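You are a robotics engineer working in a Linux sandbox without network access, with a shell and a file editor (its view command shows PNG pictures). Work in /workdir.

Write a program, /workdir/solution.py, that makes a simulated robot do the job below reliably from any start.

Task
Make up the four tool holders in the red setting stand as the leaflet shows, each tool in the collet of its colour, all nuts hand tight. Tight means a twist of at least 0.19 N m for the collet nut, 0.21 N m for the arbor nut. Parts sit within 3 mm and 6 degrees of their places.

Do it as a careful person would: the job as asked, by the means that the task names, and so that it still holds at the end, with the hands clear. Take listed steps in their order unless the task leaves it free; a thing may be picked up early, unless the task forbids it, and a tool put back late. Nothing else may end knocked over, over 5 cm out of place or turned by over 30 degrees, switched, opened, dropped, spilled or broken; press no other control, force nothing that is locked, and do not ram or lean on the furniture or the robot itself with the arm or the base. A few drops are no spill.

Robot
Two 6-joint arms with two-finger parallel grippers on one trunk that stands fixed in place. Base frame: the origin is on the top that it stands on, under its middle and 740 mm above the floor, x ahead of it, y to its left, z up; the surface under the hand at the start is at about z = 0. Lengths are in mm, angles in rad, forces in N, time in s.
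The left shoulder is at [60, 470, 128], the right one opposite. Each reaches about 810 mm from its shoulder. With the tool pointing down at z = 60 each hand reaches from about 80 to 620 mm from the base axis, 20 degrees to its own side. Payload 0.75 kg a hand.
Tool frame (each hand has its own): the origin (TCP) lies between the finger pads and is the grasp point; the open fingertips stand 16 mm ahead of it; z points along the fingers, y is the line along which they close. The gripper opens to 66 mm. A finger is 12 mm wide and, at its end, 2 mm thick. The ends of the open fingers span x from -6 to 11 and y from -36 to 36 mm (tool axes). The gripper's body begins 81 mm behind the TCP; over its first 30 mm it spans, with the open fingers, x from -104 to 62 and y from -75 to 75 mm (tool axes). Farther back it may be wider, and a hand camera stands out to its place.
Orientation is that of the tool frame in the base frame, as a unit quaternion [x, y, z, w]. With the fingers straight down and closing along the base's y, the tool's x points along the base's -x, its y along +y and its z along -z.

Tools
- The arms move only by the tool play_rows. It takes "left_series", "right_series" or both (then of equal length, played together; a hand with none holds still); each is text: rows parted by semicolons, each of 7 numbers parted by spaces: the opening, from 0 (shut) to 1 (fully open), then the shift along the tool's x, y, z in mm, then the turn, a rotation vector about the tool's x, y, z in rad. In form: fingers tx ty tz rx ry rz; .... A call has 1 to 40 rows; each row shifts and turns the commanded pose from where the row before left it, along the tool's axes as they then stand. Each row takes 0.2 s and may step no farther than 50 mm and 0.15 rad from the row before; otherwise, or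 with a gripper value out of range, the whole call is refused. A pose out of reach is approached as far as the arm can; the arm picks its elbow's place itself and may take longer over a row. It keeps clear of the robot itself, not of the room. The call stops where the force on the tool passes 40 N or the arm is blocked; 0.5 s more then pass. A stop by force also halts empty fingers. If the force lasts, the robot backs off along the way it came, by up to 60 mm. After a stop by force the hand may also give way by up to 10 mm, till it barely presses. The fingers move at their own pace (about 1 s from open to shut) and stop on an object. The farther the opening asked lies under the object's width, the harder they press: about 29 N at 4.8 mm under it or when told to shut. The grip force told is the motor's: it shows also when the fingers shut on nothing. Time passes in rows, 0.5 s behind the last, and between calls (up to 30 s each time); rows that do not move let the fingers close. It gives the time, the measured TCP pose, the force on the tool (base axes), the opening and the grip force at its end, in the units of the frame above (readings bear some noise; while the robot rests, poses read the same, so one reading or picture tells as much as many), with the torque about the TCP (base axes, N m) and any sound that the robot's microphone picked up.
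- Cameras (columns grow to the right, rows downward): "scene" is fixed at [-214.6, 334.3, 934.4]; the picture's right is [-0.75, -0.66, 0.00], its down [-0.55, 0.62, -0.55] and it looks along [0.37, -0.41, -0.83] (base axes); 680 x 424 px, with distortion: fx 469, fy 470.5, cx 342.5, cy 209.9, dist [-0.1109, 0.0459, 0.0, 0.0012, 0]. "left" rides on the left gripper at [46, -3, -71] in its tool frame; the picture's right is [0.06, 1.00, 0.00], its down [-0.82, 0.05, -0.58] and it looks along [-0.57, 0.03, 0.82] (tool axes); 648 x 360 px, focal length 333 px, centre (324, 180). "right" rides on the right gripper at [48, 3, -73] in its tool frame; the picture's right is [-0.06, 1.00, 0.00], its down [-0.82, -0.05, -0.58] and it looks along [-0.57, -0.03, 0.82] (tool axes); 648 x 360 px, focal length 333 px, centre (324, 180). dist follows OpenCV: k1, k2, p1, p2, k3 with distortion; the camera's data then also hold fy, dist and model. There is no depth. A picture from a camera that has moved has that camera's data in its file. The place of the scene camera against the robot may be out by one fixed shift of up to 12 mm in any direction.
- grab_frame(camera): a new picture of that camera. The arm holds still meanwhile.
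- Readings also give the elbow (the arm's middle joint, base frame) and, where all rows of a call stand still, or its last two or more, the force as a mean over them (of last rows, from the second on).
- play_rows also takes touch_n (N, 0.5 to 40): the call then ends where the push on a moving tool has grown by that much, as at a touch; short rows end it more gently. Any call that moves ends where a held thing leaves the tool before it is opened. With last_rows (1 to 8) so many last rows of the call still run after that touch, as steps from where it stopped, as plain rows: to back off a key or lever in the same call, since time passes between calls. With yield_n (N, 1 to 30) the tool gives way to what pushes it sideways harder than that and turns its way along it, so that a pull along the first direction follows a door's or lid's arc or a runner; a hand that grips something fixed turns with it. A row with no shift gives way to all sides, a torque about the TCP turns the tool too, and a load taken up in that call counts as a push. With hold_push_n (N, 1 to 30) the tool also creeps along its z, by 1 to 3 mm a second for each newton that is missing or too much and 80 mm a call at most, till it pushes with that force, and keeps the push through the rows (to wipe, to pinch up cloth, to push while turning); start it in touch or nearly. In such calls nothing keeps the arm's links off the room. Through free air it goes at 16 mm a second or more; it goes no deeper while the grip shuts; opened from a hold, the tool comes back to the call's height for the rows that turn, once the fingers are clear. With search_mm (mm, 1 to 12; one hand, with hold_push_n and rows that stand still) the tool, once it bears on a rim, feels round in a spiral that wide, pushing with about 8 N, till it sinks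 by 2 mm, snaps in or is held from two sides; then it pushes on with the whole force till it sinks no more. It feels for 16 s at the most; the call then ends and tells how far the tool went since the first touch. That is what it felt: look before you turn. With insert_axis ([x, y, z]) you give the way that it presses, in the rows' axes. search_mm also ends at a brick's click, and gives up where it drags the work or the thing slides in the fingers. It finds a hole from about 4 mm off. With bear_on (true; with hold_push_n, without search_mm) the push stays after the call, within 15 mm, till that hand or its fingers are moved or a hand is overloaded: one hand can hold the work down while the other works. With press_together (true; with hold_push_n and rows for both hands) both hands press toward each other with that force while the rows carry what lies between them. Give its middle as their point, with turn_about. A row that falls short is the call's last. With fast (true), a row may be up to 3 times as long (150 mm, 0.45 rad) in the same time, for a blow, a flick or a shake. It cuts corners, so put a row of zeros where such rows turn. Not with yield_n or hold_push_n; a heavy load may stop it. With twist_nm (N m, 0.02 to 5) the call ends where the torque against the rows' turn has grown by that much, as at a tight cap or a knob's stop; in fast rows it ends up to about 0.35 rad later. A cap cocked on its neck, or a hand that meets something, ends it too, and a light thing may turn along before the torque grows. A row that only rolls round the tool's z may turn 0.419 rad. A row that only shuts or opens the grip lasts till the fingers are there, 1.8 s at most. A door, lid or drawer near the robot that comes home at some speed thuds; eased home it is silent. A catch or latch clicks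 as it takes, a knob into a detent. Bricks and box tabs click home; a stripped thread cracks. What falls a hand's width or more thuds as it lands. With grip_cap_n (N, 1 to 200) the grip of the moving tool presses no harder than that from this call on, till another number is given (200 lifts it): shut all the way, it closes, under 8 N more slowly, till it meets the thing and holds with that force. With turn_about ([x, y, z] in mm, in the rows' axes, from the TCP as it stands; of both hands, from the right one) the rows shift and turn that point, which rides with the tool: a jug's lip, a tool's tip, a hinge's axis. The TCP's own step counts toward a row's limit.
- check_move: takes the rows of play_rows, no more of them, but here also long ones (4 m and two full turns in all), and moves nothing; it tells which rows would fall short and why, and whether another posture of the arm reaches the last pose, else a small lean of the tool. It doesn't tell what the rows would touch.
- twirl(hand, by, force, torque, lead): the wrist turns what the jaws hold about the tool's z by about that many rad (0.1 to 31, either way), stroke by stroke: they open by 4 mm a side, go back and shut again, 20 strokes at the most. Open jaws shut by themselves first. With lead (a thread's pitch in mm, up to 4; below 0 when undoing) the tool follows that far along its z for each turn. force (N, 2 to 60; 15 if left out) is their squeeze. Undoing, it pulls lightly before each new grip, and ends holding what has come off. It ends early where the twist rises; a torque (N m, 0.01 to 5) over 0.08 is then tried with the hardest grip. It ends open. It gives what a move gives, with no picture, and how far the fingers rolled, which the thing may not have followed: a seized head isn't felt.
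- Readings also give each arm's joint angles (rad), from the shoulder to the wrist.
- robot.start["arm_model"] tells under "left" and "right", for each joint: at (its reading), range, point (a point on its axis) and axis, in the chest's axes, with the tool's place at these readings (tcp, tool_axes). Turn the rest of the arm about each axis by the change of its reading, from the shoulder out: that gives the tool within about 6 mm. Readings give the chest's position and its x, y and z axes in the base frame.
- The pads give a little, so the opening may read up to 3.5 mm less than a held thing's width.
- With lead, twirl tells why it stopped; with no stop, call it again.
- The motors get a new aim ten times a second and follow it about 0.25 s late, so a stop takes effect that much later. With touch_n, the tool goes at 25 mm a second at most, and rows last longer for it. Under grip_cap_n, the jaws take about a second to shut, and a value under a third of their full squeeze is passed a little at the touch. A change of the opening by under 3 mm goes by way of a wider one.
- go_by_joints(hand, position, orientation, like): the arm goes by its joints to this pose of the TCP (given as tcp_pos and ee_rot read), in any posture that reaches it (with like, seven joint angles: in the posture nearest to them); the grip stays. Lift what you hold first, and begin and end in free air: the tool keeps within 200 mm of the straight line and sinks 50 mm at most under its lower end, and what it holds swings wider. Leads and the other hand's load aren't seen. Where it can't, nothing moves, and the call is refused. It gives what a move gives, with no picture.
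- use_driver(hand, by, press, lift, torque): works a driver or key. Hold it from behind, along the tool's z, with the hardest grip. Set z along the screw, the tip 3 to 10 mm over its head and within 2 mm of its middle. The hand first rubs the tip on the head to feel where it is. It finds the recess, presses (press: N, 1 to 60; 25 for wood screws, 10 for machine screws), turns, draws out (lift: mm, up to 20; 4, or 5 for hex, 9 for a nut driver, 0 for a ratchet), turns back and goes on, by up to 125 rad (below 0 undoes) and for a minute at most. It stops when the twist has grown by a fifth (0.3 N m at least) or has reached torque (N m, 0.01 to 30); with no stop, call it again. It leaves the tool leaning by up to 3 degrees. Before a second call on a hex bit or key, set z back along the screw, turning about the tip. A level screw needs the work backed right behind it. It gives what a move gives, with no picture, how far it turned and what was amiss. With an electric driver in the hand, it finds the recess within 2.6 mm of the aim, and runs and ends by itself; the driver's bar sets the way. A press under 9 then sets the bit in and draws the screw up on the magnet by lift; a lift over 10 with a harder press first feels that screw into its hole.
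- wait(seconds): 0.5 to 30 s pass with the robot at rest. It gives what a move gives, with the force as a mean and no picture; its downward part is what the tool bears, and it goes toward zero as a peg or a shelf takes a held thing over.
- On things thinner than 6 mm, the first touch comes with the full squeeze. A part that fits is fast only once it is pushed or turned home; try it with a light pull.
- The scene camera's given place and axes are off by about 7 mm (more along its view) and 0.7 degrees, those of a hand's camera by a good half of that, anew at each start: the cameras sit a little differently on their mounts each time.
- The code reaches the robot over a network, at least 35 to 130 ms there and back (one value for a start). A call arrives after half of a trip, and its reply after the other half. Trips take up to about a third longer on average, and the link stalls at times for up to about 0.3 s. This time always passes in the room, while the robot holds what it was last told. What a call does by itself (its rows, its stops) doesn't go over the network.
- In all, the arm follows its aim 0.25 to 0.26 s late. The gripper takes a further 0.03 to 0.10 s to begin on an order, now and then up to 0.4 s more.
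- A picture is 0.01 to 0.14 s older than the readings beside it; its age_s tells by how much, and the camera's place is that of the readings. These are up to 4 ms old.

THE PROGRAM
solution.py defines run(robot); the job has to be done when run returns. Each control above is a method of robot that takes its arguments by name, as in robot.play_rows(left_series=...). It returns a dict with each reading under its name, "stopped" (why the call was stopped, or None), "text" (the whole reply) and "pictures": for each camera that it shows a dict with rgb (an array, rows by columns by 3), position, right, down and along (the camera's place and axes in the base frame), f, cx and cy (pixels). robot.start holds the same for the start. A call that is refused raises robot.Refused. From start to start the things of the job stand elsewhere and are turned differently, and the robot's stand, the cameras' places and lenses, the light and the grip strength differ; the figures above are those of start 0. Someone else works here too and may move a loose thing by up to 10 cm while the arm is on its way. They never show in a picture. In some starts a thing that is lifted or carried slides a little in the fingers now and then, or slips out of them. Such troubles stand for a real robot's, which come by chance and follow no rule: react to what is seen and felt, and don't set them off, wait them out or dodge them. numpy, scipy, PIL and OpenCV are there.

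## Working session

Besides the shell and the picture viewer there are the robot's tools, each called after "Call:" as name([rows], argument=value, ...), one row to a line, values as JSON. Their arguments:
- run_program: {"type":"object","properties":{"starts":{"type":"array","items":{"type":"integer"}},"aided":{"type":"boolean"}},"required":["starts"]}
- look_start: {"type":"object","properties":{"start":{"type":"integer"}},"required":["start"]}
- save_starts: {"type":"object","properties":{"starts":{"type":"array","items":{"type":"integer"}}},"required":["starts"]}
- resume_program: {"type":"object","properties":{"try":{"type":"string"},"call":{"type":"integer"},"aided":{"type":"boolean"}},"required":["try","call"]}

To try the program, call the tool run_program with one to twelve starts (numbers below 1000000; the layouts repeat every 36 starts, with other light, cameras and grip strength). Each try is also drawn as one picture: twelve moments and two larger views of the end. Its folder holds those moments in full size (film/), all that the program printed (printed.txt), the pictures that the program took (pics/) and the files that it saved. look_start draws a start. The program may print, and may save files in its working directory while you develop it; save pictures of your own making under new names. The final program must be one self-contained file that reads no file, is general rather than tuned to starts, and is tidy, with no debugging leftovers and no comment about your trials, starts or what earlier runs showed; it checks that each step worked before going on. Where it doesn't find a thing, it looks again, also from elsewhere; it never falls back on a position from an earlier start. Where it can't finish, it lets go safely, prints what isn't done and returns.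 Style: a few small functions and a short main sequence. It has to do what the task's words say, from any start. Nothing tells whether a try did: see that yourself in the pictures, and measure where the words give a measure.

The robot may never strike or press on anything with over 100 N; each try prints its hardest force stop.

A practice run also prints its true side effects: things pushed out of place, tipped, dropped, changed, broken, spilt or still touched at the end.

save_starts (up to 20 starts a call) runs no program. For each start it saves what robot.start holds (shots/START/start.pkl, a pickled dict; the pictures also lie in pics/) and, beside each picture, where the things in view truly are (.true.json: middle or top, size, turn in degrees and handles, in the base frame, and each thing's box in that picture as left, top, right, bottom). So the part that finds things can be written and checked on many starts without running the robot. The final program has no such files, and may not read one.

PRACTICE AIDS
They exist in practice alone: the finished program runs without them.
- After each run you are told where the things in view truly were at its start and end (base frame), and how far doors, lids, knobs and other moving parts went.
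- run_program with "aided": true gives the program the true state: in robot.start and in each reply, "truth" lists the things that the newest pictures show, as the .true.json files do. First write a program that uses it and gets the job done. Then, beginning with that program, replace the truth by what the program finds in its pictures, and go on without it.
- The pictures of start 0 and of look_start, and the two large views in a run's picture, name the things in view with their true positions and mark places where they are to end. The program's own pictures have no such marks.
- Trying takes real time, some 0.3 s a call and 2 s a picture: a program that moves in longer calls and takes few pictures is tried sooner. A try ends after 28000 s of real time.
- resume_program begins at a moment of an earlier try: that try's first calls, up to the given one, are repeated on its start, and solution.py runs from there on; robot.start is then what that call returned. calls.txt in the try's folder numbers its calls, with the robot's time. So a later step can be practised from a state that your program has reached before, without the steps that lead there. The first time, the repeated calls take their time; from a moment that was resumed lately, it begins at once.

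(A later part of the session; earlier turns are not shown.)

```bash
cd /workdir && cat src/f_*.py src/g_*.py
```

```text
# ---------------------------------------------------------------- the work cell

PARKED = np.array([0.0, -0.55, 1.45, 0.0, 1.75, 0.0])
TRUNK = disc(0, 0, 55, 900)


class Cell:
    """What is known of the table: the fixtures, the parts and the room that is not known to be free."""

    def __init__(self, robot):
        self.arms = [Arm(robot, "left"), Arm(robot, "right")]
        self.stations = {arm: view_stations(arm) for arm in self.arms}
        self.stand, self.board, self.sightings = None, None, []
        self.pots = [Thing("pot", POT, None) for _ in range(4)]
        self.rack_pots, self.sockets, self.slabs, self.things = [], [], [], []
        self.surveyed, self.last_seen = False, {}

    def set_stand(self, pose):
        self.stand = pose
        for number, pot in enumerate(self.pots):
            pot.pose = None if pose is None else pose @ shift([0, (1.5 - number) * POT_PITCH, 0])

    def around(self, without=()):
        """All solids whose place is known."""
        solids = self.pots + self.rack_pots + self.sockets + self.things
        return [thing for thing in solids if thing.pose is not None and thing not in without]

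    def column(self, point, without=()):
        """The upright solids that stand over or under a point."""
        return [thing for thing in self.around(without) if thing.axis[Z] > 0.95 and length((place(thing.pose) - point)[:2]) < 12]

    def berths(self, name):
        """Places at which a part may stand in or on something."""
        others = self.sockets if name in CUTTERS else self.rack_pots if name in HOLDERS else []
        return ([place(pot.pose) + (SEATED[name] + KEY_HEIGHT * (name in HOLDERS)) * UP for pot in self.pots]
                + [place(other.pose) + RACK_POT.top * (name in HOLDERS) * UP for other in others])

    def missing(self, name):
        return KINDS[name].count - sum(thing.name == name for thing in self.things)

    def on_board(self, points):
        if self.board is None:
            return np.zeros(len(points), bool)
        return (np.abs(carried(inverse(self.board), points)[:, :2]) < BOARD_SIZE / 2).all(1)

    def support(self, point):
        return BOARD_TOP * self.on_board(point[None])[0]

    def forget(self, thing, point):
        """Notes that a part is no longer where it was, but likely near a point."""
        self.things.remove(thing)
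        self.last_seen[thing.name] = point

    def unseen(self):
        """Points on top of the room that something unknown may take up."""
        points = grid(span(-100, 800, 4), span(-800, 800, 4), [170])
        if self.surveyed:
            points[:, Z] = max([40] + [kind.solid.top + 10 for kind in KINDS.values() if self.missing(kind.name)])
        else:
            points[points[:, X] > 450, Z] = 290
        return points

    def heights(self, without=(), cautious=False, floor=-np.inf):
        points = [TRUNK, *self.slabs] + [disc(*place(arm.base)[:2], 105, 90) for arm in self.arms] + ([self.unseen()] if cautious else [])
        return Heights(np.vstack(points + [thing.skin() for thing in self.around(without)]), floor)

    def park(self, arm):
        if np.abs(arm.joints - PARKED)[:3].max() > 0.25:
            travel(arm, self.heights(cautious=True), np.r_[PARKED[:5], np.clip(arm.joints[5], -1.5, 1.5)])

    def move(self, arm, joints, pace=1.0):
        """Takes an arm to the joints, once the other one is parked."""
        self.park(self.arms[arm is self.arms[0]])
        travel(arm, self.heights(cautious=True), joints, pace)

    def look_from(self, arm, joints):
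        self.move(arm, joints)
        return arm.look()


def view_stations(arm):
    """A spread of joints at which the arm's camera looks down on the table."""
    rng = np.random.default_rng(1)
    count = 30000
    eye = rng.uniform([0, -150, 240], [560, 750, 480], (count, 3)) * [1, arm.sign, 1]
    along = unit(np.c_[rng.normal(0, 0.5, (count, 2)), -np.ones(count)])
    joints = arm.solve(pointing(eye, along) @ spin(Z, rng.uniform(-np.pi, np.pi, count)) @ inverse(arm.mount))
    return joints[(np.abs(joints[:, 3]) < 1.3) & (np.abs(joints[:, 0]) < 1.7)][:2500]


def coverage(arm, joints, points, border=25):
    """For each of the joints, which points the camera would show, and from how far."""
    seen = carried(inverse(arm.tool_at(joints) @ arm.mount), points)
    free = cv2.erode(arm.lens.between_fingers(arm.mount, arm.gap).astype(np.uint8), np.ones((border, border), np.uint8))
    return lookup(free, arm.lens.project(seen)) > 0, length(seen)


def free_stations(cell, arm):
    stations = cell.stations[arm]
    return stations[arm_clearance(arm, cell.heights(cautious=True), stations, OPEN) >= 25]


def effort(arm, joints):
    """Rough time that the arm needs to get to the joints."""
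    return (np.abs(joints - arm.joints) * [2, 1.5, 1.5, 1.4, 1.4, 1.4]).max(-1)


def viewpoints(cell, arm, thing, elevation):
    """Joints from which an arm's camera shows a thing well, near to some elevation, and the cost of each."""
    reach, rise, bearing, roll = grid([130, 170, 230], np.radians([30, 45, 60, 80]), circle(16), circle(8)).T
    toward = -np.c_[np.cos(rise) * np.cos(bearing), np.cos(rise) * np.sin(bearing), np.sin(rise)]
    cameras = pointing(thing.centre - (reach + thing.solid.bound)[:, None] * toward, toward) @ spin(Z, roll) @ spin(X, -0.3)
    joints = arm.solve(cameras @ inverse(arm.mount), 0.05)
    cost = reach / 40 + 4 * np.abs(rise - elevation) + 3 * np.abs(toward @ thing.axis) * (abs(thing.axis[Z]) < 0.7) + np.abs(joints[:, 3])
    reached = np.isfinite(cost)
    joints, cost, points = joints[reached], cost[reached], thing.skin()[::len(thing.solid.skin) // 40]
    if len(joints):
        heights = cell.heights([thing, *cell.column(place(thing.pose))])
        hidden = np.array([heights.hides(eye, points + 3 * UP) for eye in place(cameras[reached])])
        cost += 12 * np.mean(hidden | ~coverage(arm, joints, points)[0], axis=1) + arm.shunned(joints)
        cost += np.where(arm_clearance(arm, cell.heights(cautious=True), joints, OPEN) < 25, np.inf, 0)
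    return joints[np.isfinite(cost)], cost[np.isfinite(cost)]


def look_at(cell, arms, thing, elevation, earlier=()):
    """A good view of a thing by the best placed of some arms, from another side than the earlier views."""
    options = []
    for arm in arms:
        joints, cost = viewpoints(cell, arm, thing, elevation)
        bearings = unit(place(arm.tool_at(joints) @ arm.mount) - thing.centre)
        cost += 1.5 * length(joints - arm.joints) + sum(20 * np.maximum(bearings @ unit(view.eye - thing.centre) - 0.6, 0) for view in earlier)
        options += [(cost.min(), arm, joints[cost.argmin()])] if len(cost) else []
    if not options:
        raise Trouble("no camera can get to the %s" % thing.name)
    _, arm, joints = min(options, key=lambda option: option[0])
    arm.opening = OPEN
    return cell.look_from(arm, joints)


# ---------------------------------------------------------------- calibration on the stand

def guess_stand(view):
    """The pose of the stand that best explains the red in a view, and how well it does (0 to 1)."""
    red = view.mask("red")
    solid = np.minimum.reduce([cv2.blur(view.plan(red * view.free, height), (19, 19)) for height in (35, 55, 80)])
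    options = grid(span(150, 450, 4), span(-350, 350, 4), np.radians(span(-24, 24, 3)))
    pots = options[:, None, :2] + POT_PITCH * np.arange(-1.5, 2)[:, None] * np.c_[-np.sin(options[:, 2]), np.cos(options[:, 2])][:, None]
    values = solid[plan_cells(pots)]
    score = (values.mean(1) + values.min(1)) / 2
    x, y, yaw = options[score.argmax()]
    return shift([x, y, 0]) @ spin(Z, yaw), score.max()


def aligned_to_red(view, stand, pots, most=70):
    """The stand's pose, swung about the camera till its outline covers the red in the picture."""
    expected = np.zeros((HEIGHT + 2 * most, WIDTH + 2 * most), np.float32)
    for pot in pots:
        cv2.fillConvexPoly(expected, cv2.convexHull((view.project(pot.skin()[::7]) + most).astype(np.int32)), 1)
    match = cv2.matchTemplate(expected, (2 * view.mask("red") - 1) * view.free, cv2.TM_CCORR)
    down, right = (most - np.array(np.unravel_index(match.argmax(), match.shape))) / view.arm.lens.focal
    return view.pose @ spin(Y, right) @ spin(X, -down) @ inverse(view.pose) @ stand


def sight_stand(cell, view, guess):
    """Measures the stand from the camera and, if that worked, corrects the calibration with it."""
    pots = [pot.at(guess @ inverse(cell.stand) @ pot.pose) for pot in cell.pots]
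    start = aligned_to_red(view, guess, pots)
    pots = [pot.at(start @ inverse(guess) @ pot.pose) for pot in pots]
    pose, information, share = fit_edges([view], pots, [], start, doubt_of(0.08, 25), (14, 9, 6, 4, 2.5, 2))
    if share < 0.45:
        return False
    cell.sightings.append((view.arm, view.reading, inverse(view.pose) @ pose, np.linalg.inv(information + 1e-4 * np.eye(6))))
    adjust_calibration(cell)
    return True


def adjust_calibration(cell):
    """Fits both arms' errors and the stand's place to all sightings."""
    usual = np.tile(np.r_[[0.035] * 6, [0.007] * 3, [6.0] * 3, [1.0] * 3], 2)
    groups = []
    for arm in cell.arms:
        own = [sighting[1:] for sighting in cell.sightings if sighting[0] is arm]
        if own:
            readings, seen, doubts = map(np.array, zip(*own))
            ahead = arm.tool_at(readings + arm.offsets) @ arm.mount @ seen
            nudges = [to_twist(inverse(ahead) @ arm.tool_at(readings + arm.offsets + nudge) @ arm.mount @ seen) for nudge in 0.0007 * np.eye(6)]
            doubts = doubts + np.einsum("kni,knj->nij", nudges, nudges) + doubt_of(0.0005, 0.15)
            groups.append((arm, readings, inverse(seen), np.linalg.inv(np.linalg.cholesky(doubts))))

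    def misfit(values):
        for number, arm in enumerate(cell.arms):
            arm.set_errors(values[15 * number:15 * number + 15])
        cell.set_stand(shift([*values[30:32], 0]) @ spin(Z, values[32]))
        misses = [values[:30] / usual]
        for arm, readings, unseen, whiten in groups:
            twists = to_twist(unseen @ inverse(arm.tool_at(readings + arm.offsets) @ arm.mount) @ cell.stand)
            miss = np.einsum("nij,nj->ni", whiten, twists)
            misses.append((miss / (1 + (miss ** 2).sum(1, keepdims=True) / 50) ** 0.35).ravel())
        return np.concatenate(misses)

    start = np.r_[cell.arms[0].errors, cell.arms[1].errors, place(cell.stand)[:2], np.arctan2(cell.stand[1, 0], cell.stand[0, 0])]
    misfit(least_squares(misfit, start, x_scale=np.r_[usual, 20, 20, 0.05], max_nfev=40, ftol=1e-5).x)


def first_sight(cell, arm):
    """Finds the stand with an arm that is not calibrated yet."""
    stations, guess, known = free_stations(cell, arm), cell.stand, cell.stand
    for _ in range(10):
        if guess is None:
            wanted = grid([230, 300, 370], span(-330, 330, 30), [50])
        else:
            wanted = carried(guess, grid([-50, 50], span(-180, 180, 30), [15, 85]))
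        shown, distance = coverage(arm, stations, wanted)
        steep = place(arm.tool_at(stations) @ arm.mount)[:, 2:] / distance
        best = np.argmax((shown * steep).mean(1) - distance.mean(1) / 1000 - effort(arm, stations) / 100)
        view = cell.look_from(arm, stations[best])
        stations = stations[length(stations - stations[best]) > 0.6]
        arm.lens.balance([view])
        guess, score = guess_stand(view)
        cell.set_stand(guess if known is None else known)
        if score > 0.45 and sight_stand(cell, view, guess):
            return view
        cell.set_stand(known)
        guess = guess if score > 0.3 and known is None else known
    raise Trouble("the %s camera does not find the stand" % arm.side)


def calibrate(cell, arm, count=9):
    """Looks at the stand from postures that differ as much as possible. Returns the views."""
    views = [first_sight(cell, arm)]
    stations, tried = free_stations(cell, arm), [arm.joints]
    while len(views) < count:
        if len(tried) > 2 * count:
            raise Trouble("the %s arm cannot be calibrated" % arm.side)
        shown, distance = coverage(arm, stations, np.vstack([pot.skin()[::300] for pot in cell.pots]))
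        novelty = np.min([length((stations - joints) * [2, 1.5, 1.5, 1, 1.2, 0.5]) for joints in tried], axis=0)
        worth = np.minimum(novelty, 0.5 * len(views) + 0.3) * np.minimum(shown.mean(1), 0.8) ** 2 / distance.mean(1)
        tried.append(stations[np.argmax(worth / (1 + effort(arm, stations) / 15))])
        view = cell.look_from(arm, tried[-1])
        if sight_stand(cell, view, cell.stand):
            views.append(view)
    arm.lens.balance(views)
    return views


# ---------------------------------------------------------------- survey

TABLE_MIDDLE, TABLE_REACH = np.array([340, -40]), np.array([380, 780])
TABLE_POINTS = grid(span(0, 700, 35), span(-780, 660, 35), [20])


def well_seen(arm, joints, points, farthest=520):
    """For each of the joints, which points the camera shows from near enough and from above."""
    shown, distance = coverage(arm, joints, points, 41)
    height = place(arm.tool_at(joints) @ arm.mount)[:, 2:] - points[:, Z]
    return shown & (distance < farthest) & (height > 0.62 * distance)


def sweep(cell, arm, points, worth, least, farthest=520):
    """Yields views of the points, the most rewarding first, while any promises more than the least worth."""
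    arm.opening, stations = OPEN, free_stations(cell, arm)[:700]
    seen = well_seen(arm, stations, points, farthest)
    while True:
        heights, gains = cell.heights(), seen @ worth / (1 + effort(arm, stations) / 12)
        best = np.argsort(-gains)[:25]
        clear = [seen[k] & ~heights.hides(place(arm.tool_at(stations[k]) @ arm.mount), points) for k in best]
        choice = np.argmax([gains[k] * (c @ worth) / (seen[k] @ worth + 1e-9) for k, c in zip(best, clear)])
        if clear[choice] @ worth < least:
            return
        worth[clear[choice]] *= 0.15
        seen[best[choice]] = False
        yield cell.look_from(arm, stations[best[choice]])


# ---------------------------------------------------------------- finding the fixtures

BOARD_TOP = 24.0
BOARD_SIZE = np.array([260.0, 244.0])
TOOL_HOLES = np.array([[108.0, y, 8] for y in (-72, 0, 72)])
LEAFLET_LEAN, LEAFLET_WIDTH, LEAFLET_HEIGHT = np.radians(30), 420.0, 268.0


def slab(pose, low, high, top):
    return carried(pose, grid(span(low[X], high[X], 3), span(low[Y], high[Y], 3), [top]))


def printed_points(views):
    """Places of the small features that several views share beyond the stand."""
    sift, features, points = cv2.SIFT_create(600), [], [np.zeros((0, 3))]
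    for view in views:
        beyond = view.on_level(np.dstack(np.indices((HEIGHT, WIDTH))[::-1]), 0)[..., X] > 420
        keys, looks = sift.detectAndCompute(cv2.cvtColor(view.rgb, cv2.COLOR_RGB2GRAY), (beyond & view.free).astype(np.uint8))
        if len(keys) < 20:
            continue
        rays, looks = view.rays(np.array([key.pt for key in keys])), unit(looks)
        for eye, other_rays, other_looks in features:
            alike = looks @ other_looks.T
            match = alike.argmax(1)
            mutual = (alike.argmax(0)[match] == np.arange(len(match))) & (alike.max(1) > 0.85)
            own, other = rays[mutual], other_rays[match[mutual]]
            normal = np.cross(own, other)
            reach = (np.cross(eye - view.eye, other) * normal).sum(1) / (length(normal) ** 2 + 1e-12)
            meet = (np.abs(unit(normal) @ (eye - view.eye)) < 2) & (length(normal) > 0.15) & (reach > 50)
            points.append((view.eye + reach[:, None] * own)[meet])
        features.append((view.eye, rays, looks))
    return np.vstack(points)


def find_leaflet(views):
    """Points on top of the leaflet and its prop, or None."""
    points = printed_points(views)
    points = points[(np.abs(points - [580, 0, 145]) < [220, 650, 130]).all(1)]
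    on_sheet, best = points[:0], None
    for yaw in np.radians(span(-30, 30, 0.5)):
        turned = carried(spin(Z, -yaw), points)
        foot = turned[:, X] - np.tan(LEAFLET_LEAN) * turned[:, Z]
        line = np.convolve(np.bincount(np.clip(foot, 0, 999).astype(int), minlength=9), np.ones(5), "same").argmax()
        if np.sum(np.abs(foot - line) < 3) > len(on_sheet):
            on_sheet, best = turned[np.abs(foot - line) < 3], spin(Z, yaw) @ shift([line, 0, 0])
    if len(on_sheet) < 40:
        return None
    across = np.sort(on_sheet[:, Y])
    first = np.argmax(np.searchsorted(across, across + LEAFLET_WIDTH - 20) - np.arange(len(across)))
    across = across[(across >= across[first]) & (across < across[first] + LEAFLET_WIDTH - 20)]
    cover = grid(span(-4, 230, 3), span(across[-2] - LEAFLET_WIDTH + 5, across[1] + LEAFLET_WIDTH - 5, 3), [0])
    cover[:, Z] = np.clip((cover[:, X] + 4) / np.tan(LEAFLET_LEAN), 6, LEAFLET_HEIGHT)
    return carried(best, cover)


def consensus(views, images, height):
    """The mean of the views' images on a level, steep and near views counting most, and the weight behind it."""
    rows, columns = np.ogrid[:PLAN_SHAPE[0], :PLAN_SHAPE[1]]
    total, weights = 0, 1e-6
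    for view, image in zip(views, images):
        below, drop = (view.eye[:2] - PLAN_CORNER) / PLAN_CELL, (view.eye[Z] - height) / PLAN_CELL
        weight = (drop ** 2 / ((rows - below[X]) ** 2 + (columns - below[Y]) ** 2 + drop ** 2)).astype(np.float32) ** 3
        total = total + view.plan(image * view.free, height) * weight
        weights = weights + view.plan(view.free, height) * weight
    return (total / weights).astype(np.float32), weights


def find_board(views):
    """The pose of the wooden board, or None."""
    wood, weight = consensus(views, (view.mask("wood") for view in views), BOARD_TOP)
    gain = ((wood - 0.35) * (weight > 0.02)).astype(np.float32)
    best, best_score = None, 0.2 * BOARD_SIZE.prod() / PLAN_CELL ** 2
    for yaw in np.radians(span(-44, 44, 1)):
        outline = carried(spin(Z, yaw), np.array([[-1, -1, 0], [1, -1, 0], [1, 1, 0], [-1, 1, 0]]) * np.r_[BOARD_SIZE / 2, 0])
        shape = cv2.fillConvexPoly(np.zeros((181, 181), np.float32), np.round(outline[:, [Y, X]] / PLAN_CELL + 90).astype(np.int32), 1)
        score = cv2.filter2D(gain, -1, shape, borderType=cv2.BORDER_CONSTANT) * BOARD_SIZE.prod() / PLAN_CELL ** 2 / shape.sum()
        if score.max() > best_score:
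            best, best_score = shift(plan_points(score == score.max(), 0)[0]) @ spin(Z, yaw), score.max()
    return best


def find_rack(views):
    """The pose of the rack of white pots, or None."""
    bright, weight = consensus(views, (np.minimum(view.hsv(view.rgb)[..., 2], 1.15) * view.mask("white") for view in views), RACK_POT.top)
    radius = np.hypot(*np.ogrid[-20:21, -20:21]) * PLAN_CELL
    bands = [((radius > low) & (radius < high)).astype(np.float32) for low, high in ((10, 15), (19, 25), (29, 35))]
    inner, rim, outer = (cv2.filter2D(bright, -1, band / band.sum()) for band in bands)
    rims = (rim - np.maximum(inner, outer)) * (weight > 0.05)
    places = plan_points((rims > 0.1) & (rims == cv2.dilate(rims, np.ones((3, 3)))), 0)
    corners = grid([0, RACK_PITCH], [0, RACK_PITCH], [0])
    poses = (shift(places)[:, None] @ spin(Z, circle(240))).reshape(-1, 4, 4)
    scores = np.sort(rims[plan_cells(carried(poses, corners))], 1)[:, 1:].mean(1)
    return poses[scores.argmax()] @ shift([RACK_PITCH / 2, RACK_PITCH / 2, 0]) if np.any(scores > 0.12) else None
```

```bash
cd /workdir && cat src/h_*.py src/i_*.py
```

```text
# ---------------------------------------------------------------- finding the parts

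def features(view, kind):
    """For each pixel: the direction of the edges near it (as a doubled angle) and how much it looks like the kind's mark."""
    image = np.sqrt(cv2.GaussianBlur(view.rgb, (0, 0), 0.7) / view.arm.lens.grey).astype(np.float32)
    dx, dy = cv2.Sobel(image, -1, 1, 0, scale=1 / 8), cv2.Sobel(image, -1, 0, 1, scale=1 / 8)
    energy = (dx * dx + dy * dy).sum(2) + 0.03 ** 2
    stack = np.dstack([(dx * dx - dy * dy).sum(2) / energy, 2 * (dx * dy).sum(2) / energy, view.mask(kind.mark)])
    return cv2.GaussianBlur(stack.astype(np.float32), (0, 0), 1.2) * view.free[..., None]


def rough_match(view, image, kind, points, axes):
    """How well a view's features fit parts with their marks at the points and with these axes."""
    toward = unit(view.eye - points)
    aspect = np.round(np.arccos(np.clip((toward * axes).sum(1), -1, 1)) / np.pi * (len(kind.signs) - 1)).astype(int)
    side = unit(np.cross(axes, toward))
    frames = (np.stack([np.cross(side, axes), side, axes], 1) @ view.pose[:3, :3]).astype(np.float32)
    origins = ((points - view.eye) @ view.pose[:3, :3])[:, None].astype(np.float32)
    seen = np.concatenate([kind.edge_points[aspect], kind.face_points[aspect]], 1) @ frames + origins
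    flat = seen[..., :2] / np.maximum(seen[..., 2:], 5)
    values = sample(image, flat * view.arm.lens.focal + view.arm.lens.centre.astype(np.float32))
    tangents = kind.tangents[aspect] @ frames
    count = tangents.shape[1]
    u, v = np.moveaxis(tangents[..., :2] - flat[:, :count] * tangents[..., 2:], -1, 0)
    edges = (((v * v - u * u) * values[:, :count, 0] - 2 * u * v * values[:, :count, 1]) / (u * u + v * v + 0.01)).mean(1)
    return edges + 0.4 * (values[:, count:, 2] * kind.signs[aspect]).sum(1)


def attitudes(kind, any_way):
    """Ways in which a part may rest: the axes for one slope, with the height of the mark over the support."""
    usual = [0] if kind.name in HOLDERS else [90]
    for slope in np.radians(span(-90, 90, 15 if kind.name in HOLDERS else 30) if any_way else usual):
        headings = circle(int(44.5 * np.cos(slope)) + 1)
        axes = np.c_[np.cos(slope) * np.cos(headings), np.cos(slope) * np.sin(headings), np.sin(slope) + 0 * headings]
        yield axes, np.max((kind.solid.start - [0, kind.mark_height]) @ [np.cos(slope), -np.sin(slope)])


def view_worth(view, heights, points):
    """How good a view is for each point: near, from above and unhidden."""
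    offset = view.eye - points
    worth = np.minimum(offset[:, Z] / length(offset), 0.85) ** 2 / np.maximum(length(offset), 150) * (offset[:, Z] > 0.4 * length(offset))
    worth *= view.shows(view.project(points[:, None] + 14 * grid([-1, 1], [-1, 1], [0]))).all(1)
    worth[worth > 0] *= ~heights.hides(view.eye, points[worth > 0] + 12 * UP)
    return worth


def likely_points(cell, views, marks, height, spreading, near):
    """Points at a height over the table or the board near which the views show a mark; near a point also over low plates."""
    points = []
    for support in (0, BOARD_TOP) if near is None else (0, POT.bottom, BOARD_TOP):
        mark, weight = consensus(views, marks, height + support)
        likely = cv2.dilate(mark * (weight > 0.01), np.ones((2 * int(spreading / PLAN_CELL) + 1,) * 2)) > 0.3
        likely[1::2], likely[:, 1::2] = False, False
        level = plan_points(likely, height + support)
        points.append(level[cell.on_board(level) == (support > 0)] if near is None else level[length((level - near)[:, :2]) < 50])
    return np.vstack(points)


def scored(views, images, kind, heights, points, axes):
    """For each point of a kind's mark a row: how well the best of the axes fits, the point and that axis."""
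    points = points[(heights.top(points) < points[:, Z]) & (np.abs(points[:, :2] - TABLE_MIDDLE) < TABLE_REACH).all(1)]
    worth = np.array([view_worth(view, heights, points) for view in views])
    worth *= worth >= np.sort(worth, axis=0)[-min(4, len(views))]
    scores = np.zeros((len(points), len(axes)))
    for view, image, own in zip(views, images, worth / (worth.sum(0) + 1e-3)):
        shown = np.flatnonzero(own)
        for part in np.array_split(shown, len(shown) * len(axes) // 4000 + 1) if len(shown) else []:
            score = rough_match(view, image, kind, np.repeat(points[part], len(axes), 0), np.tile(axes, (len(part), 1)))
            scores[part] += own[part, None] * score.reshape(len(part), -1)
    return np.c_[scores.max(1), points, axes[scores.argmax(1)]]


def guesses(cell, views, kind, heights, near):
    """Yields poses that may be those of a kind's parts, the likeliest first; near a point they may rest in any way."""
    images, options = [features(view, kind) for view in views], []
    for axes, height in attitudes(kind, near is not None):
        spreading = 0.7 * kind.solid.radius * (abs(axes[0, Z]) > 0.6)
        points = likely_points(cell, views, [image[..., 2] for image in images], height, spreading, near)
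        options.append(scored(views, images, kind, heights, points, axes))
    for berth in cell.berths(kind.name):
        points = berth + grid(span(-6, 6, 2), span(-6, 6, 2), [kind.mark_height])
        options.append(scored(views, images, kind, heights, points, UP[None]))
    options = np.vstack(options)
    while np.any(options[:, 0] > 0.1):
        _, point, axis = np.split(options[options[:, 0].argmax()], [1, 4])
        yield pointing(point, axis) @ shift(-kind.mark_height * UP)
        options = options[(length(options[:, 1:4] - point) > 15) | (options[:, 4:] @ axis < 0.9)]


def colour_fit(views, thing, others):
    """How well the views show the thing's materials where they should be (0 to 1)."""
    fits, materials = [np.zeros(0)], [np.zeros(0)]
    for view in views:
        pixels = view.project(thing.skin()[::len(thing.solid.skin) // 700 + 1])
        pixels = pixels[view.shows(pixels)]
        _, which, _, material = first_hits([thing] + others, view.eye, view.rays(pixels))
        telling = (which == 0) & (material > NAMES.index("steel"))
        if telling.any():
            fits.append(likeness(view.hsv(sample(view.rgb, pixels[telling][None]))[0], material[telling]))
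            materials.append(material[telling])
    fits, materials = np.concatenate(fits), np.concatenate(materials)
    share = 85 if thing.name in CUTTERS else 45
    return min([np.percentile(fits[materials == material], share) for material in np.unique(materials)], default=0.5)


def fitted(views, thing, others, doubt, windows):
    """The thing moved onto its edges, and how well it then matches the views (0 to 1)."""
    middle = thing.pose @ shift(thing.solid.middle * UP)
    pose, _, share = fit_edges(views, [thing], others, middle, doubt, windows)
    thing = thing.at(pose @ shift(-thing.solid.middle * UP))
    return thing, share * min(1.0, colour_fit(views, thing, others) / 0.7)


def resting_doubt(thing):
    """How far off a first guess at a resting thing may be."""
    if abs(thing.axis[Z]) > 0.995:
        return doubt_of(0.05 if thing.name in CUTTERS else 0.01, [4, 4, 1])
    return doubt_of([0.1, 0.1, 0.01], [3, 4, 4])


def best_views(views, heights, thing, count=3):
    worth = np.array([view_worth(view, heights, thing.centre[None])[0] for view in views])
    return [views[k] for k in np.argsort(-worth)[:count] if worth[k] > 0]


def candidates(cell, views, kind, near=None):
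    """What may be parts of a kind in the views, apart from the known things: pairs of thing and match."""
    heights, taken, found = cell.heights(), cell.around(), []
    for pose in guesses(cell, views, kind, heights, near):
        thing = Thing(kind.name, kind.solid, pose)
        if not overlap(thing, taken):
            found.append(fitted(best_views(views, heights, thing), thing, taken, resting_doubt(thing), (5, 3.5, 2.5, 2)))
            taken += [found[-1][0]] if found[-1][1] > 0.5 and near is None else []
        if len(found) > (9 if kind.name in HOLDERS or near is not None else kind.count + 2):
            break
    return sorted(found, key=lambda entry: -entry[1])


def recognise(cell, views, names, near=None):
    """Adds the missing parts of these kinds that the views show to the known things."""
    found = [entry for name in names if cell.missing(name) for entry in candidates(cell, views, KINDS[name], near)]
    for thing, match in sorted(found, key=lambda entry: -entry[1]):
        if match > 0.33 and cell.missing(thing.name) and not overlap(thing, cell.around()):
            cell.things.append(thing)
            dbg("found", thing.name, "%.2f" % match, thing.centre, thing.axis)


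def survey(cell, views):
    """Looks over the table and notes the fixtures and the parts on it."""
    heights = cell.heights()
    worth = (heights.top(TABLE_POINTS) < TABLE_POINTS[:, Z]).astype(float)
    for view in views:
        view.update()
        worth[well_seen(view.arm, (view.reading + view.arm.offsets)[None], TABLE_POINTS)[0] & ~heights.hides(view.eye, TABLE_POINTS)] *= 0.15
    for arm in cell.arms[::-1]:
        views += sweep(cell, arm, TABLE_POINTS, worth, 14)
    note_fixtures(cell, views)
    recognise(cell, views, KINDS)


def note_fixtures(cell, views):
    leaflet, cell.board, rack = find_leaflet(views), find_board(views), find_rack(views)
    if leaflet is None or cell.board is None:
        raise Trouble("the leaflet or the board is not to be seen")
    cell.slabs = [leaflet, slab(cell.board, -BOARD_SIZE / 2, BOARD_SIZE / 2, BOARD_TOP), slab(cell.stand, (-54, -180), (39, 180), POT.bottom)]
    cell.sockets = [Thing("socket", SOCKET, cell.board @ shift(point)) for point in TOOL_HOLES]
    if rack is not None:
        cell.slabs.append(slab(rack, (-81, -81), (81, 81), RACK_POT.bottom))
        cell.rack_pots = [Thing("rack", RACK_POT, rack @ shift(point * RACK_PITCH)) for point in grid([-0.5, 0.5], [-0.5, 0.5], [0])]
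    cell.surveyed = True


def follow_up(cell, views, name, least, tried):
    """Takes a closer look at what resembles a missing part in the views, unless it was tried before."""
    for thing, match in candidates(cell, views, KINDS[name])[:4]:
        mark = place(thing.pose) + KINDS[name].mark_height * thing.axis
        if cell.missing(name) and match >= least and all(length((mark - point)[:2]) > 30 for point in tried):
            dbg("follow up", name, "%.2f" % match, mark)
            tried.append(mark)
            close = [look_at(cell, cell.arms, thing, 0.8)]
            recognise(cell, close + [look_at(cell, cell.arms, thing, 1.0, close)], [name], mark)


def search(cell, name, earlier=()):
    """Finds the missing parts of a kind: by earlier views, around the place where one was last, then all over the table."""
    tried, last = [], cell.last_seen.get(name, place(cell.stand))
    if earlier:
        follow_up(cell, earlier, name, 0, tried)
    for radius in (130, 280, 1500):
        points, views = TABLE_POINTS[length((TABLE_POINTS - last)[:, :2]) < radius], []
        worth = (cell.heights().top(points) < points[:, Z] + 10).astype(float)
        for arm in sorted(cell.arms, key=lambda arm: length(place(arm.base) - last)):
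            for view in sweep(cell, arm, points, worth, 0.08 * len(points) ** 0.7, 400) if cell.missing(name) else ():
                views.append(view)
                follow_up(cell, [view], name, 0.25, tried)
                if not cell.missing(name):
                    return
        if views and cell.missing(name):
            follow_up(cell, views, name, 0, tried)
    if cell.missing(name):
        raise Trouble("the %s is not to be found" % name)


# ---------------------------------------------------------------- planning a move

class Grip:
    """A way to hold a part: at a height of its axis, with the tool tilted from that axis and drawn back by some depth."""

    def __init__(self, height, width, tilt, depth, cost):
        self.height, self.width, self.tilt, self.cost = height, width, tilt, cost
        self.in_hand = shift([1.5, 0, depth]) @ spin(Y, np.pi + tilt) @ shift(-height * UP)


def grips(height, width, tilts, depths=(0,), cost=0.0):
    """Grips with the tool tilted either way; those with the camera beneath the hand see less and cost more."""
    return [Grip(height, width, np.radians(side * tilt), depth, cost + min(tilt, 90) / 30 + depth / 4 + 3 * (30 < side * tilt < 90))
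            for tilt in tilts for side in ((1, -1) if tilt else (1,)) for depth in depths]


SLIGHT, STEEP, ACROSS = (0, 12, 24), (40, 50, 60, 70, 80, 90), (60, 75, 90, 105, 120, 135)
HOLDER_GRIPS = (grips(10, 45, STEEP, (0, 8)) + grips(10, 45, (105, 120, 135), (0, 8))
                + grips(-16, 28, ACROSS, (0, 8), 4) + grips(-34, 23, ACROSS, (0, 8), 8))
COLLET_GRIPS = grips(31, 25, SLIGHT + (36, 48)) + grips(26, 25, (45, 60, 75), (8,), 2)
GRIPS = {
    "chuck": grips(41, 32, SLIGHT) + HOLDER_GRIPS + grips(36, 32, ACROSS, (0, 8), 4),
    "arbor": grips(39, 35, SLIGHT) + HOLDER_GRIPS + grips(48, 16, ACROSS, (0, 8), 8),
    "yellow collet": COLLET_GRIPS, "blue collet": COLLET_GRIPS, "green collet": COLLET_GRIPS,
    "drill": grips(74, 8, SLIGHT + (36, 48, 60)) + grips(62, 8, (75, 90), (13.5,)),
    "reamer": grips(76, 10, SLIGHT + (36, 48, 60)) + grips(62, 10, (75, 90), (12.5,)),
    "end mill": grips(68, 12, SLIGHT + (36, 48, 60)) + grips(62, 12, (75, 90), (12,)),
    "collet nut": grips(19, 42, SLIGHT),
    "spacer": grips(19, 30, SLIGHT),
    "brush": grips(19, 55, SLIGHT),
    "washer": grips(18.5, 36, SLIGHT),
    "arbor nut": grips(19, 30, SLIGHT),
}


class Place:
    """A pose at which a part is taken or let go, with what it goes into or onto there and the room around."""

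    def __init__(self, cell, thing, pose, least_rise):
        there = thing.at(pose)
        self.pose, self.name, self.foot = pose, thing.name, there.foot
        self.column = cell.column(place(pose), [thing]) if pose[Z, Z] > 0.95 else []
        self.mouth = max([other.top() - there.underside() for other in self.column], default=0.0)
        self.rise = max(least_rise, self.mouth + 12 + KEY_HEIGHT * (thing.name in HOLDERS))
        self.heights = cell.heights([thing, *self.column], floor=1 + cell.support(there.centre))


class Stance:
    """How an arm stands to take or give a part: the tool there and above, the opening, and a cost for the risk."""

    def __init__(self, arm, grip, tool, hover, opening, cost):
        self.arm, self.grip, self.tool, self.hover, self.opening, self.cost = arm, grip, tool, hover, opening, cost


def hovers(arm, tools, where):
    """Tool poses above the given ones and their joints. Where the arm's reach ends, they lean a little about the part's foot."""
    poses = shift(where.rise * UP) @ tools
    joints = arm.solve(poses, 0.07)
    across = np.cross(unit((where.foot - place(arm.base)) * [1, 1, 0]), UP)
    for lean in (0.1, 0.2) if where.name not in CUTTERS else ():
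        short = np.isnan(joints[:, 0])
        poses[short] = from_twist(np.r_[lean * across, where.foot + where.rise * UP]) @ shift(-where.foot) @ tools[short]
        joints[short] = arm.solve(poses[short], 0.07)
    return poses, joints


def stance(arm, grip, where, in_hand=None, prefer=lambda joints: 0.1 * np.abs(joints[:, 5])):
    """The best way round a part's axis to hold it at a place, or None."""
    tools = where.pose @ spin(Z, circle(48)) @ inverse(grip.in_hand if in_hand is None else in_hand)
    joints = arm.solve(tools, 0.1)
    reached = ~np.isnan(joints[:, 0]) & (np.abs(tools[:, Z, Y]) < 0.45) & (tools[:, Z, Z] < 0.1)
    if not reached.any():
        return None
    tools, joints = tools[reached], joints[reached]
    above, above_joints = hovers(arm, tools, where)
    cost = grip.cost + 6 * np.abs(tools[:, Z, Y]) + 0.3 * np.abs(joints[:, 3]) + prefer(joints) + 10 * length(above[:, :3, Z] - tools[:, :3, Z])
    cost += WEIGHTS.get(where.name, 0.5) * np.maximum(length((place(tools) - place(arm.base))[:, :2]) - 540, 0) / 90
    cost += arm.shunned(joints) + arm.shunned(np.nan_to_num(above_joints))
    cost += np.where(np.abs(above_joints - joints).max(1) < 0.8, 0, 99)
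    cost += np.interp(where.heights.clearance(body_points(arm, joints)), [0, 2.5, 5, 10, 15, 25], [99, 9, 4, 1.5, 0.5, 0])
    openings = np.minimum(grip.width + np.array([16, 7]), OPEN)
    kept = [where.heights.clearance(carried(tools, finger_points(opening))) for opening in openings]
    costs = cost + np.interp(kept, [-2.5, 0, 2.5, 5, 10], [99, 7, 3, 1, 0]) + [[0], [1.5]]
    wide, best = np.unravel_index(costs.argmin(), costs.shape)
    return Stance(arm, grip, tools[best], above[best], openings[wide], costs.min()) if costs.min() < 99 else None


def stances(where, ways):
    """The stances at a place for ways of holding, these being pairs of arm and grip."""
    return {way: found for way in ways if (found := stance(*way, where))}


def cheapest(first, second):
    """The cost and the way of holding that serve two places best."""
    return min([(first[way].cost + second[way].cost, way) for way in first if way in second], key=lambda entry: entry[0], default=(np.inf, None))


def table_spots(cell, thing, count):
    """Roomy spots on the table that lie well apart, those between the arms first."""
    spots = grid(span(120, 420, 10), span(-560, 560, 10), [0])
    heights = cell.heights([thing])
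    room = cv2.distanceTransform((heights.layers[..., 0] < 1).astype(np.uint8), cv2.DIST_L2, 3)[heights.cells(spots)] * heights.CELL
    needed = 70 if thing.name in HOLDERS + CUTTERS else thing.solid.radius + 22
    farthest = np.max([length(spots - place(arm.base)) for arm in cell.arms], axis=0)
    worth, chosen = np.where(room > 0.7 * needed, 6 * np.minimum(room, needed + 10) - farthest, -np.inf), []
    while len(chosen) < count and np.isfinite(worth.max()):
        chosen.append(spots[worth.argmax()])
        worth[length(spots - chosen[-1]) < needed] = -np.inf
    return chosen


def resting_poses(cell, thing):
    """Poses in which a part can wait for another grip or for the other arm."""
    if thing.name in CUTTERS:
        collets = [other for other in cell.things if other.fitted and other.name in COLLETS and other.solid.start[0, 0] > thing.solid.radius]
        return [other.pose for other in collets if not any(part.name in CUTTERS for part in cell.column(other.centre))]
    if thing.name not in HOLDERS:
        return [shift(spot) for spot in table_spots(cell, thing, 5)]
    poses = [pot.pose @ shift(LET_GO[thing.name] * UP) for pot in cell.pots if cell.column(pot.centre) == [pot]]
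    for spot in table_spots(cell, thing, 4):
        lying = shift(spot + 22 * UP) @ spin(Z, circle(8)) @ spin(Y, np.pi / 2) @ shift(-thing.solid.middle * UP)
        poses += list(lying)
    return poses


def plan_move(cell, thing, pot):
    """The next move of a part toward its pot: the cost of the whole way, the stance to take it, and where it goes."""
    ways = [(arm, grip) for arm in cell.arms for grip in GRIPS[thing.name]]
    goal = Place(cell, thing, pot.pose @ shift(LET_GO[thing.name] * UP), 25)
    takes = stances(Place(cell, thing, thing.pose, 55), ways)
    gives = stances(goal, [way for way in ways if fit_for_pot(thing, way[1])])
    cost, way = cheapest(takes, gives)
    best = cost, takes.get(way), goal
    if cost > 12:
        likely = [way for found in (takes, gives) for arm in cell.arms
                  for way in sorted([way for way in found if way[0] is arm], key=lambda way: found[way].cost)[:5]]
        for pose in resting_poses(cell, thing):
            rest = Place(cell, thing, pose, 45)
            if rest.column or rest.heights.clearance(thing.at(pose).skin()[None] + 2 * UP)[0] >= 10:
                there = stances(rest, dict.fromkeys(likely))
                cost, way = cheapest(takes, {way: there[way] for way in there if fit_for_pot(thing, way[1]) or not rest.column})
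                cost += cheapest(there, gives)[0] + 3
                best = min(best, (cost, takes.get(way), rest), key=lambda plan: plan[0])
    return best


def fit_for_pot(thing, grip):
    """Whether a grip leaves free the end of the part that goes in first."""
    return grip.height > 0 and (grip.tilt == 0 or thing.name not in NUTS)
```

```bash
cd /workdir && cat src/j_*.py dev/hooks.py dev/r5.py
```

```text
# ---------------------------------------------------------------- taking and giving

def close_to(arm):
    return lambda joints: 2 * length(joints - arm.joints)


def centred(in_hand):
    """A part's pose in the hand once the flat pads have closed on it."""
    axis = unit(in_hand[:3, Z] * [1, 0, 1])
    return shift(place(in_hand) * [1, 0, 1]) @ spin(Y, np.arctan2(axis[X], axis[Z]))


def look_closely(cell, views, thing, doubt):
    """Measures a thing anew in near views, if it is still there. Returns the match."""
    seen, match = fitted(views, thing, cell.around([thing]), doubt, (10, 7, 5, 3, 2))
    dbg("look", thing.name, "pic", [view.n for view in views], "match %.2f" % match, seen.centre - thing.centre, "at", place(seen.pose), seen.axis)
    if match > 0.25:
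        thing.pose = seen.pose
    return match


def pick(cell, thing, plan):
    arm, grip = plan.arm, plan.grip
    views = [look_at(cell, arm, thing, then=arm.solve(plan.hover))]
    look_closely(cell, views, thing, resting_doubt(thing))
    views.append(cell.look_from(arm, arm.solve(plan.hover)))
    if look_closely(cell, views, thing, resting_doubt(thing)) < 0.0:
        raise Trouble("the %s is not where it was" % thing.name)
    plan = stance(arm, grip, Place(cell, thing, thing.pose, 50), prefer=close_to(arm))
    if plan is None:
        raise Trouble("no room for the fingers at the %s" % thing.name)
    arm.opening = plan.opening
    m1 = settle(arm, shift(min(30, thing.top() - thing.underside() + 5) * UP) @ plan.tool, 2.0)
    m2 = settle(arm, plan.tool, 1.5, step=8)
    before = arm.tool
    arm.set_opening(0)
    dbg("gripped", thing.name, arm.side, "h %.0f tilt %.0f cost %.1f open %.0f miss %.1f %.1f gap %.1f" % (grip.height, np.degrees(grip.tilt), plan.cost, plan.opening, m1, m2, arm.gap), to_twist(inverse(before) @ arm.tool)[3:])
    if not grip.width - 5.5 < arm.gap < grip.width + 3:
        raise Trouble("the fingers missed the %s" % thing.name)
    arm.take(thing, centred(inverse(arm.tool) @ thing.pose))
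    thing.pose = None
    glide(arm, plan.hover, 10)
    look_at_load(arm, arm.look())


def look_at_load(arm, view):
    """Measures how the part sits in the hand."""
    fits = []
    for swing in span(-0.6, 0.6, 0.1) if arm.held.name in HOLDERS else (0, -0.15, 0.15):
        start = view.tool @ spin(Y, swing)
        pose, _, share = fit_edges([view], [arm.held.at(start @ arm.in_hand)], [], start, doubt_of([0.01, 0.08, 0.01], [2, 0.5, 2]), (10, 7, 5, 3, 2))
        fits.append((share - 0.05 * abs(swing), pose))
    share, pose = max(fits, key=lambda entry: entry[0])
    dbg("believed", arm.held.at(pose @ arm.in_hand).centre, "tilt %.1f" % np.degrees(np.arccos(arm.held.at(pose @ arm.in_hand).axis[Z]))); trn(arm.held.at(pose @ arm.in_hand))
    dbg("load", arm.held.name, "pic", view.n, "share %.2f gap %.1f" % (share, arm.gap), to_twist(inverse(view.tool) @ pose) * [57, 57, 57, 1, 1, 1])
    if share > 0.25:
        arm.in_hand = inverse(view.tool) @ pose @ arm.in_hand


def sighted(view, where, load):
    """The pose of a place as this view has it; that takes out what is left of the arm's errors."""
    pose, _, share = fit_edges([view], where.column, [load], where.pose, doubt_of(0.002, [2, 2, 1]), (10, 6, 3, 2))
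    dbg("target share %.2f" % share, place(pose) - place(where.pose))
    return pose if share > 0.3 else where.pose


def carry(cell, arm, grip, where):
    """Takes the held part over a place, and returns the stance for giving it there."""
    plan = stance(arm, grip, where, arm.in_hand)
    if plan is None:
        raise Trouble("the %s cannot be taken to its place" % arm.held.name)
    for _ in range(3):
        cell.move(arm, arm.solve(plan.hover), 0.6 if arm.held.name in HOLDERS else 0.9)
        dbg("hover miss", place(arm.tool) - place(plan.hover))
        view, before = arm.look(), arm.in_hand
        look_at_load(arm, view)
        plan = stance(arm, grip, where, arm.in_hand, close_to(arm))
        if plan is None:
            raise Trouble("the %s sits badly in the fingers" % arm.held.name)
        if before[:3, Z] @ arm.in_hand[:3, Z] > 0.998:
            break
    if where.column:
        where.pose = sighted(view, where, arm.held.at(view.tool @ arm.in_hand))
    return stance(arm, grip, where, arm.in_hand, close_to(arm)) or plan


def part_way(plan, height):
    """The tool on its way down from the hover, when it is still so high."""
    share = min(1.0, height / (plan.hover[Z, 3] - plan.tool[Z, 3]))
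    return plan.tool @ from_twist(share * to_twist(inverse(plan.tool) @ plan.hover))


def feel_in(arm):
    """Lets the held part seek its hole and pushes it home."""
    arm.play([arm.row()] * 3, hold_push_n=6, search_mm=4, insert_axis=[float(value) for value in -arm.in_hand[:3, Z]])
    arm.forget_command()


def screw_on(arm):
    for _ in range(4):
        reply = arm.read(arm.robot.twirl(hand=arm.side, by=25, force=15, torque=0.3, lead=1.5))
        dbg("nut at", place(arm.tool @ arm.in_hand)); arm.look(); trn(arm.held.at(arm.tool @ arm.in_hand))
        if reply["stopped"]:
            break
    arm.forget_command()
    arm.opening = arm.gap


def put(cell, plan, where):
    arm, thing = plan.arm, plan.arm.held
    nose = place(arm.in_hand) + thing.solid.bottom * arm.in_hand[:3, Z]
    miss = settle(arm, part_way(plan, where.mouth + 4), 2.0 if thing.name in HOLDERS else 1.0, nose)
    dbg("over", "miss %.1f" % miss, place(inverse(where.pose) @ arm.tool @ arm.in_hand))
    if thing.name in HOLDERS or not where.column:
        settle(arm, plan.tool, 1.5, step=8)
    elif thing.name in COLLETS:
        glide(arm, plan.tool, 5, free=False)
    else:
        if thing.name == "collet nut":
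            settle(arm, part_way(plan, 12), 1.0, nose, 10)
        feel_in(arm)
    dbg("put at", place(inverse(where.pose) @ arm.tool @ arm.in_hand))
    if where.final and thing.name in NUTS:
        arm.look()
        screw_on(arm)
    arm.set_opening(plan.opening)
    arm.take(None, None)
    thing.pose = where.pose @ shift((SEATED[thing.name] - LET_GO[thing.name]) * bool(where.column) * UP)
    if thing.name in HOLDERS and where.column:
        thing.pose = thing.pose @ shift(KEY_HEIGHT * UP)
    glide(arm, part_way(plan, 25))
    arm.opening = OPEN
    glide(arm, plan.hover)


def turn_onto_keys(cell, holder):
    """Turns a holder in its pot, bearing down lightly, till the pot's keys drop into its slots."""
    where = Place(cell, holder, holder.pose, 0)
    where.rise = 45
    plans = [stance(arm, GRIPS[holder.name][0], where, prefer=lambda joints: 20 * (np.abs(joints[:, 5]) < 0.9)) for arm in cell.arms]
    plan = min(filter(None, plans), key=lambda plan: plan.cost + effort(plan.arm, plan.arm.solve(plan.hover)))
    arm = plan.arm
    arm.opening = OPEN
    look_closely(cell, [cell.look_from(arm, arm.solve(plan.hover))], holder, doubt_of(0.01, [1, 1, 5]))
    plan = stance(arm, plan.grip, where, prefer=close_to(arm))
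    arm.opening = plan.opening
    settle(arm, plan.tool, 1.5)
    arm.set_opening(0)
    z0, q0 = arm.tool[Z, 3], arm.joints[5]
    roll = arm.row(np.array([0, 0, -0.14 * np.sign(arm.joints[5]), 0, 0, 0]))
    arm.play([arm.row()] * 3 + [roll] * 25, twist_nm=0.25, hold_push_n=4)
    dbg("keyed z", arm.tool[Z, 3] - z0, "turn", arm.joints[5] - q0)
    arm.forget_command()
    arm.set_opening(OPEN)
    glide(arm, shift(45 * UP) @ arm.tool)
    holder.pose = holder.pose @ shift(-KEY_HEIGHT * UP)
    return arm


def fit(cell, name, pot):
    for _ in range(4):
        t0 = _time.process_time()
        loose = [thing for thing in cell.things if thing.name == name and not thing.fitted]
        (cost, take, where), thing = min([(plan_move(cell, thing, pot), thing) for thing in loose], key=lambda entry: entry[0][0])
        dbg("PLAN", name, "cost %.1f" % cost, "from", thing.centre, "to", place(where.pose), where.pose[:3, Z], "cpu %.1f" % (_time.process_time() - t0))
        if take is None:
            raise Trouble("no way to take the %s" % name)
        pick(cell, thing, take)
        put(cell, carry(cell, take.arm, take.grip, where), where)
        arm = turn_onto_keys(cell, thing) if where.final and name in HOLDERS else take.arm
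        pose = thing.pose
        look_closely(cell, [look_at(cell, arm, thing, 0.6)], thing, doubt_of(0.03, [1, 1, 5]) if where.column else resting_doubt(thing)); trn(thing)
        if where.final:
            thing.fitted, thing.pose = True, pot.pose @ shift(SEATED[name] * UP)
            return


# ---- development hooks
import pickle as _pk, time as _time, os as _os
np.set_printoptions(suppress=True, linewidth=200, precision=2)
_LOG=open('log.txt','w'); _T=[0.0]; _N=[0]; _CALLS=[0]; _TRUTH=[None]; _MOV=[]
_HL=open('held.txt','w'); _ARMS=[]
_init=Arm.__init__
def init(s,*a): _init(s,*a); _ARMS.append(s)
Arm.__init__=init
def dbg(*a):
    print('[%6.1f c%d p%d]'%(_T[0],_CALLS[0],_N[0]),*a,file=_LOG,flush=True)
class Spy:
    def __init__(s,robot): s._r=robot; s.start=robot.start; s.Refused=robot.Refused; _TRUTH[0]=robot.start.get('truth')
    def __getattr__(s,name):
        f=getattr(s._r,name)
        def call(**kw):
            r=f(**kw); _CALLS[0]+=1; _T[0]=r.get('t',_T[0])
            if r.get('truth'): _TRUTH[0]=r['truth']
            if name=='check_move': return r
            for arm in _ARMS:
                if arm.held is not None and name!='grab_frame' and _TRUTH[0]:
                    q=np.delete(r[arm.side+'_joint angles'],2)*[-arm.sign,1,1,-arm.sign,1,-arm.sign]; b=arm.held.at(arm.tool_at(q+arm.offsets)@arm.in_hand)
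                    T=[t for t in _TRUTH[0] if b.name.split()[-1] in t['name']]; t=min(T,key=lambda t:length(t['centre']-b.centre)) if T else None
                    print('[%6.1f c%d]'%(_T[0],_CALLS[0]),name,b.name,b.centre.round(1),'%.1f'%np.degrees(np.arccos(b.axis[2])),'true',t and (t['centre'],t['tilt']),'gap',r[arm.side+'_finger_gap'],'F',r[arm.side+'_wrist_force'],file=_HL,flush=True)
            if name!='grab_frame' and (name!='play_rows' or len(kw)>1 or r['stopped'] or 'out of reach' in r['text']):
                side=kw.get('hand') or ('left' if 'left_series' in kw else 'right')
                dbg('  CALL',name,{k:v for k,v in kw.items() if 'series' not in k},'stopped',r['stopped'],'|',short(r,side))
            elif name=='play_rows' and ('ound' in r['text'] or 'heard' in r['text']): dbg('  SOUND',short(r,'left' if 'left_series' in kw else 'right'))
            return r
        return call
def short(r,side):
    keep=[l for l in r['text'].split('\n') if not l.startswith(('left_','right_','chest','t:','stops so','stopped')) and 'joints allow' not in l]
    return ' '.join(keep)[:420]+' F%s T%s gap %s'%(r.get(side+'_wrist_force'),r.get(side+'_ft_torque'),r.get(side+'_finger_gap'))
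_look=Arm.look
def look(s):
    v=_look(s); v.n=_N[0]; _N[0]+=1
    _os.makedirs('v',exist_ok=True); cv2.imwrite('v/%03d.png'%v.n,v.rgb[...,::-1])
    _pk.dump(dict(side=s.side,reading=v.reading,gap=v.gap,errors=s.errors,built_mount=s.built_mount,shoulder=s.built_shoulder,grey=s.lens.grey,truth=_TRUTH[0],t=_T[0],call=_CALLS[0],
                  held=None if s.held is None else (s.held.name,s.in_hand)),open('v/%03d.pkl'%v.n,'wb'))
    return v
Arm.look=look
_follow=Arm.follow
def follow(s,path,free=True,**kw):
    q0=s.reading; r=_follow(s,path,free,**kw)
    _MOV.append((s.side,q0,np.array(path)-s.offsets,s.command.copy(),s.reading,s.bias.copy(),free,None if s.held is None else (s.held.name,s.held.at(s.in_hand).centre))); return r
Arm.follow=follow
_fit=fit_edges
def save(name,obj): _pk.dump(obj,open(name+'.pkl','wb'))
class _P(_pk.Pickler):
    def persistent_id(s,o):
        if isinstance(o,type) and globals().get(o.__name__) is o: return ('g',o.__name__)
        if isinstance(o,Spy): return ('r',)
        if isinstance(o,Solid):
            own=[k for k in KINDS if KINDS[k].solid is o]
            return ('s',own[0]) if own else ('g',[k for k,v in globals().items() if v is o][0])
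def checkpoint(cell,name):
    _P(open('ck_%s.pkl'%name,'wb')).dump((cell,_CALLS[0],_N[0],_T[0])); dbg('CHECKPOINT',name,'call',_CALLS[0])
def restore(robot,path):
    class U(_pk.Unpickler):
        def persistent_load(s,p): return globals()[p[1]] if p[0]=='g' else robot if p[0]=='r' else KINDS[p[1]].solid
    cell,_CALLS[0],_N[0],_T[0]=U(open(path,'rb')).load(); return cell
def tr(*names):
    for t in _TRUTH[0] or []:
        if any(n in t['name'] for n in names): dbg('   TRUE',t['name'],t['centre'],'yaw',t['yaw'],'tilt',t['tilt'],t.get('foot_top_z'))

def guarded(f):
    def run(robot):
        import traceback
        try: f(Spy(robot))
        except Exception as e:
            dbg(traceback.format_exc()); print('EXC',repr(e)[:100])
        save('mov',_MOV); dbg('END cpu %.0f'%_time.process_time())
    return run
def trn(thing):
    T=[t for t in _TRUTH[0] or [] if thing.name.split()[-1] in t['name']]
    if T:
        t=min(T,key=lambda t:length(np.array(t['centre'])-thing.centre)); dbg('   TRUE',t['name'],t['centre'],'yaw',t['yaw'],'tilt',t['tilt'],t.get('foot_top_z'))
@guarded
def run(robot):
    cell=Cell(robot)
    if _os.getcwd().endswith('start5'): return probe(robot,cell)
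    views=[v for arm in cell.arms for v in calibrate(cell,arm,10)]
    survey(cell,views)
    save('cal',([a.errors for a in cell.arms],cell.stand,[(s[0].side,)+s[1:] for s in cell.sightings],[a.lens.grey for a in cell.arms]))
    dbg([n for n in KINDS if cell.missing(n)]); checkpoint(cell,'survey')
    for name,n in [('arbor',3),('chuck',2),('green collet',2),('end mill',2),('collet nut',2),('spacer',3),('brush',3),('washer',3),('arbor nut',3),('chuck',1),('chuck',0)]:
        try: fit(cell,name,cell.pots[n])
        except Trouble as e:
            dbg('TROUBLE',e)
            for arm in cell.arms:
                if arm.held is not None:
                    arm.set_opening(OPEN); cell.things.remove(arm.held); arm.take(None,None)
                    arm.play([arm.row(np.r_[0,0,0,15*arm.tool[Z,:3]])]*4); arm.forget_command()

def probe(robot,cell):
    import re
    rng=np.random.default_rng(0); out=[]
    for arm in cell.arms:
        cell.move(arm,np.r_[0,-0.3,1.3,0,1.5,0])
        n=60000
        b=place(arm.base); r=rng.uniform(60,330,n); a=rng.uniform(-2,2,n)
        p=np.c_[b[0]+r*np.cos(a),b[1]+r*np.sin(a),rng.uniform(15,200,n)]
        p[::4]=rng.uniform([-30,-200,15],[200,200,300],(n//4,3))
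        T=pointing(p,unit(np.c_[rng.normal(0,0.6,(n,2)),-np.ones(n)]))@spin(Z,rng.uniform(-3.14,3.14,n))
        Q=arm.solve(T); Q=Q[np.isfinite(Q[:,0])][:450]
        for q in Q:
            path=np.linspace(arm.command,q,31)[1:]; P=link_poses(np.vstack([arm.command,path]))[1]
            rows=[arm.row(s) for s in to_twist(inverse(P[:-1])@P[1:])]
            try: t=robot.check_move(**{arm.side+'_series':';'.join(rows)})['text']
            except robot.Refused as e: t='REF'+str(e)
            out.append((arm.side,path,t))
    save('probe',out)
```

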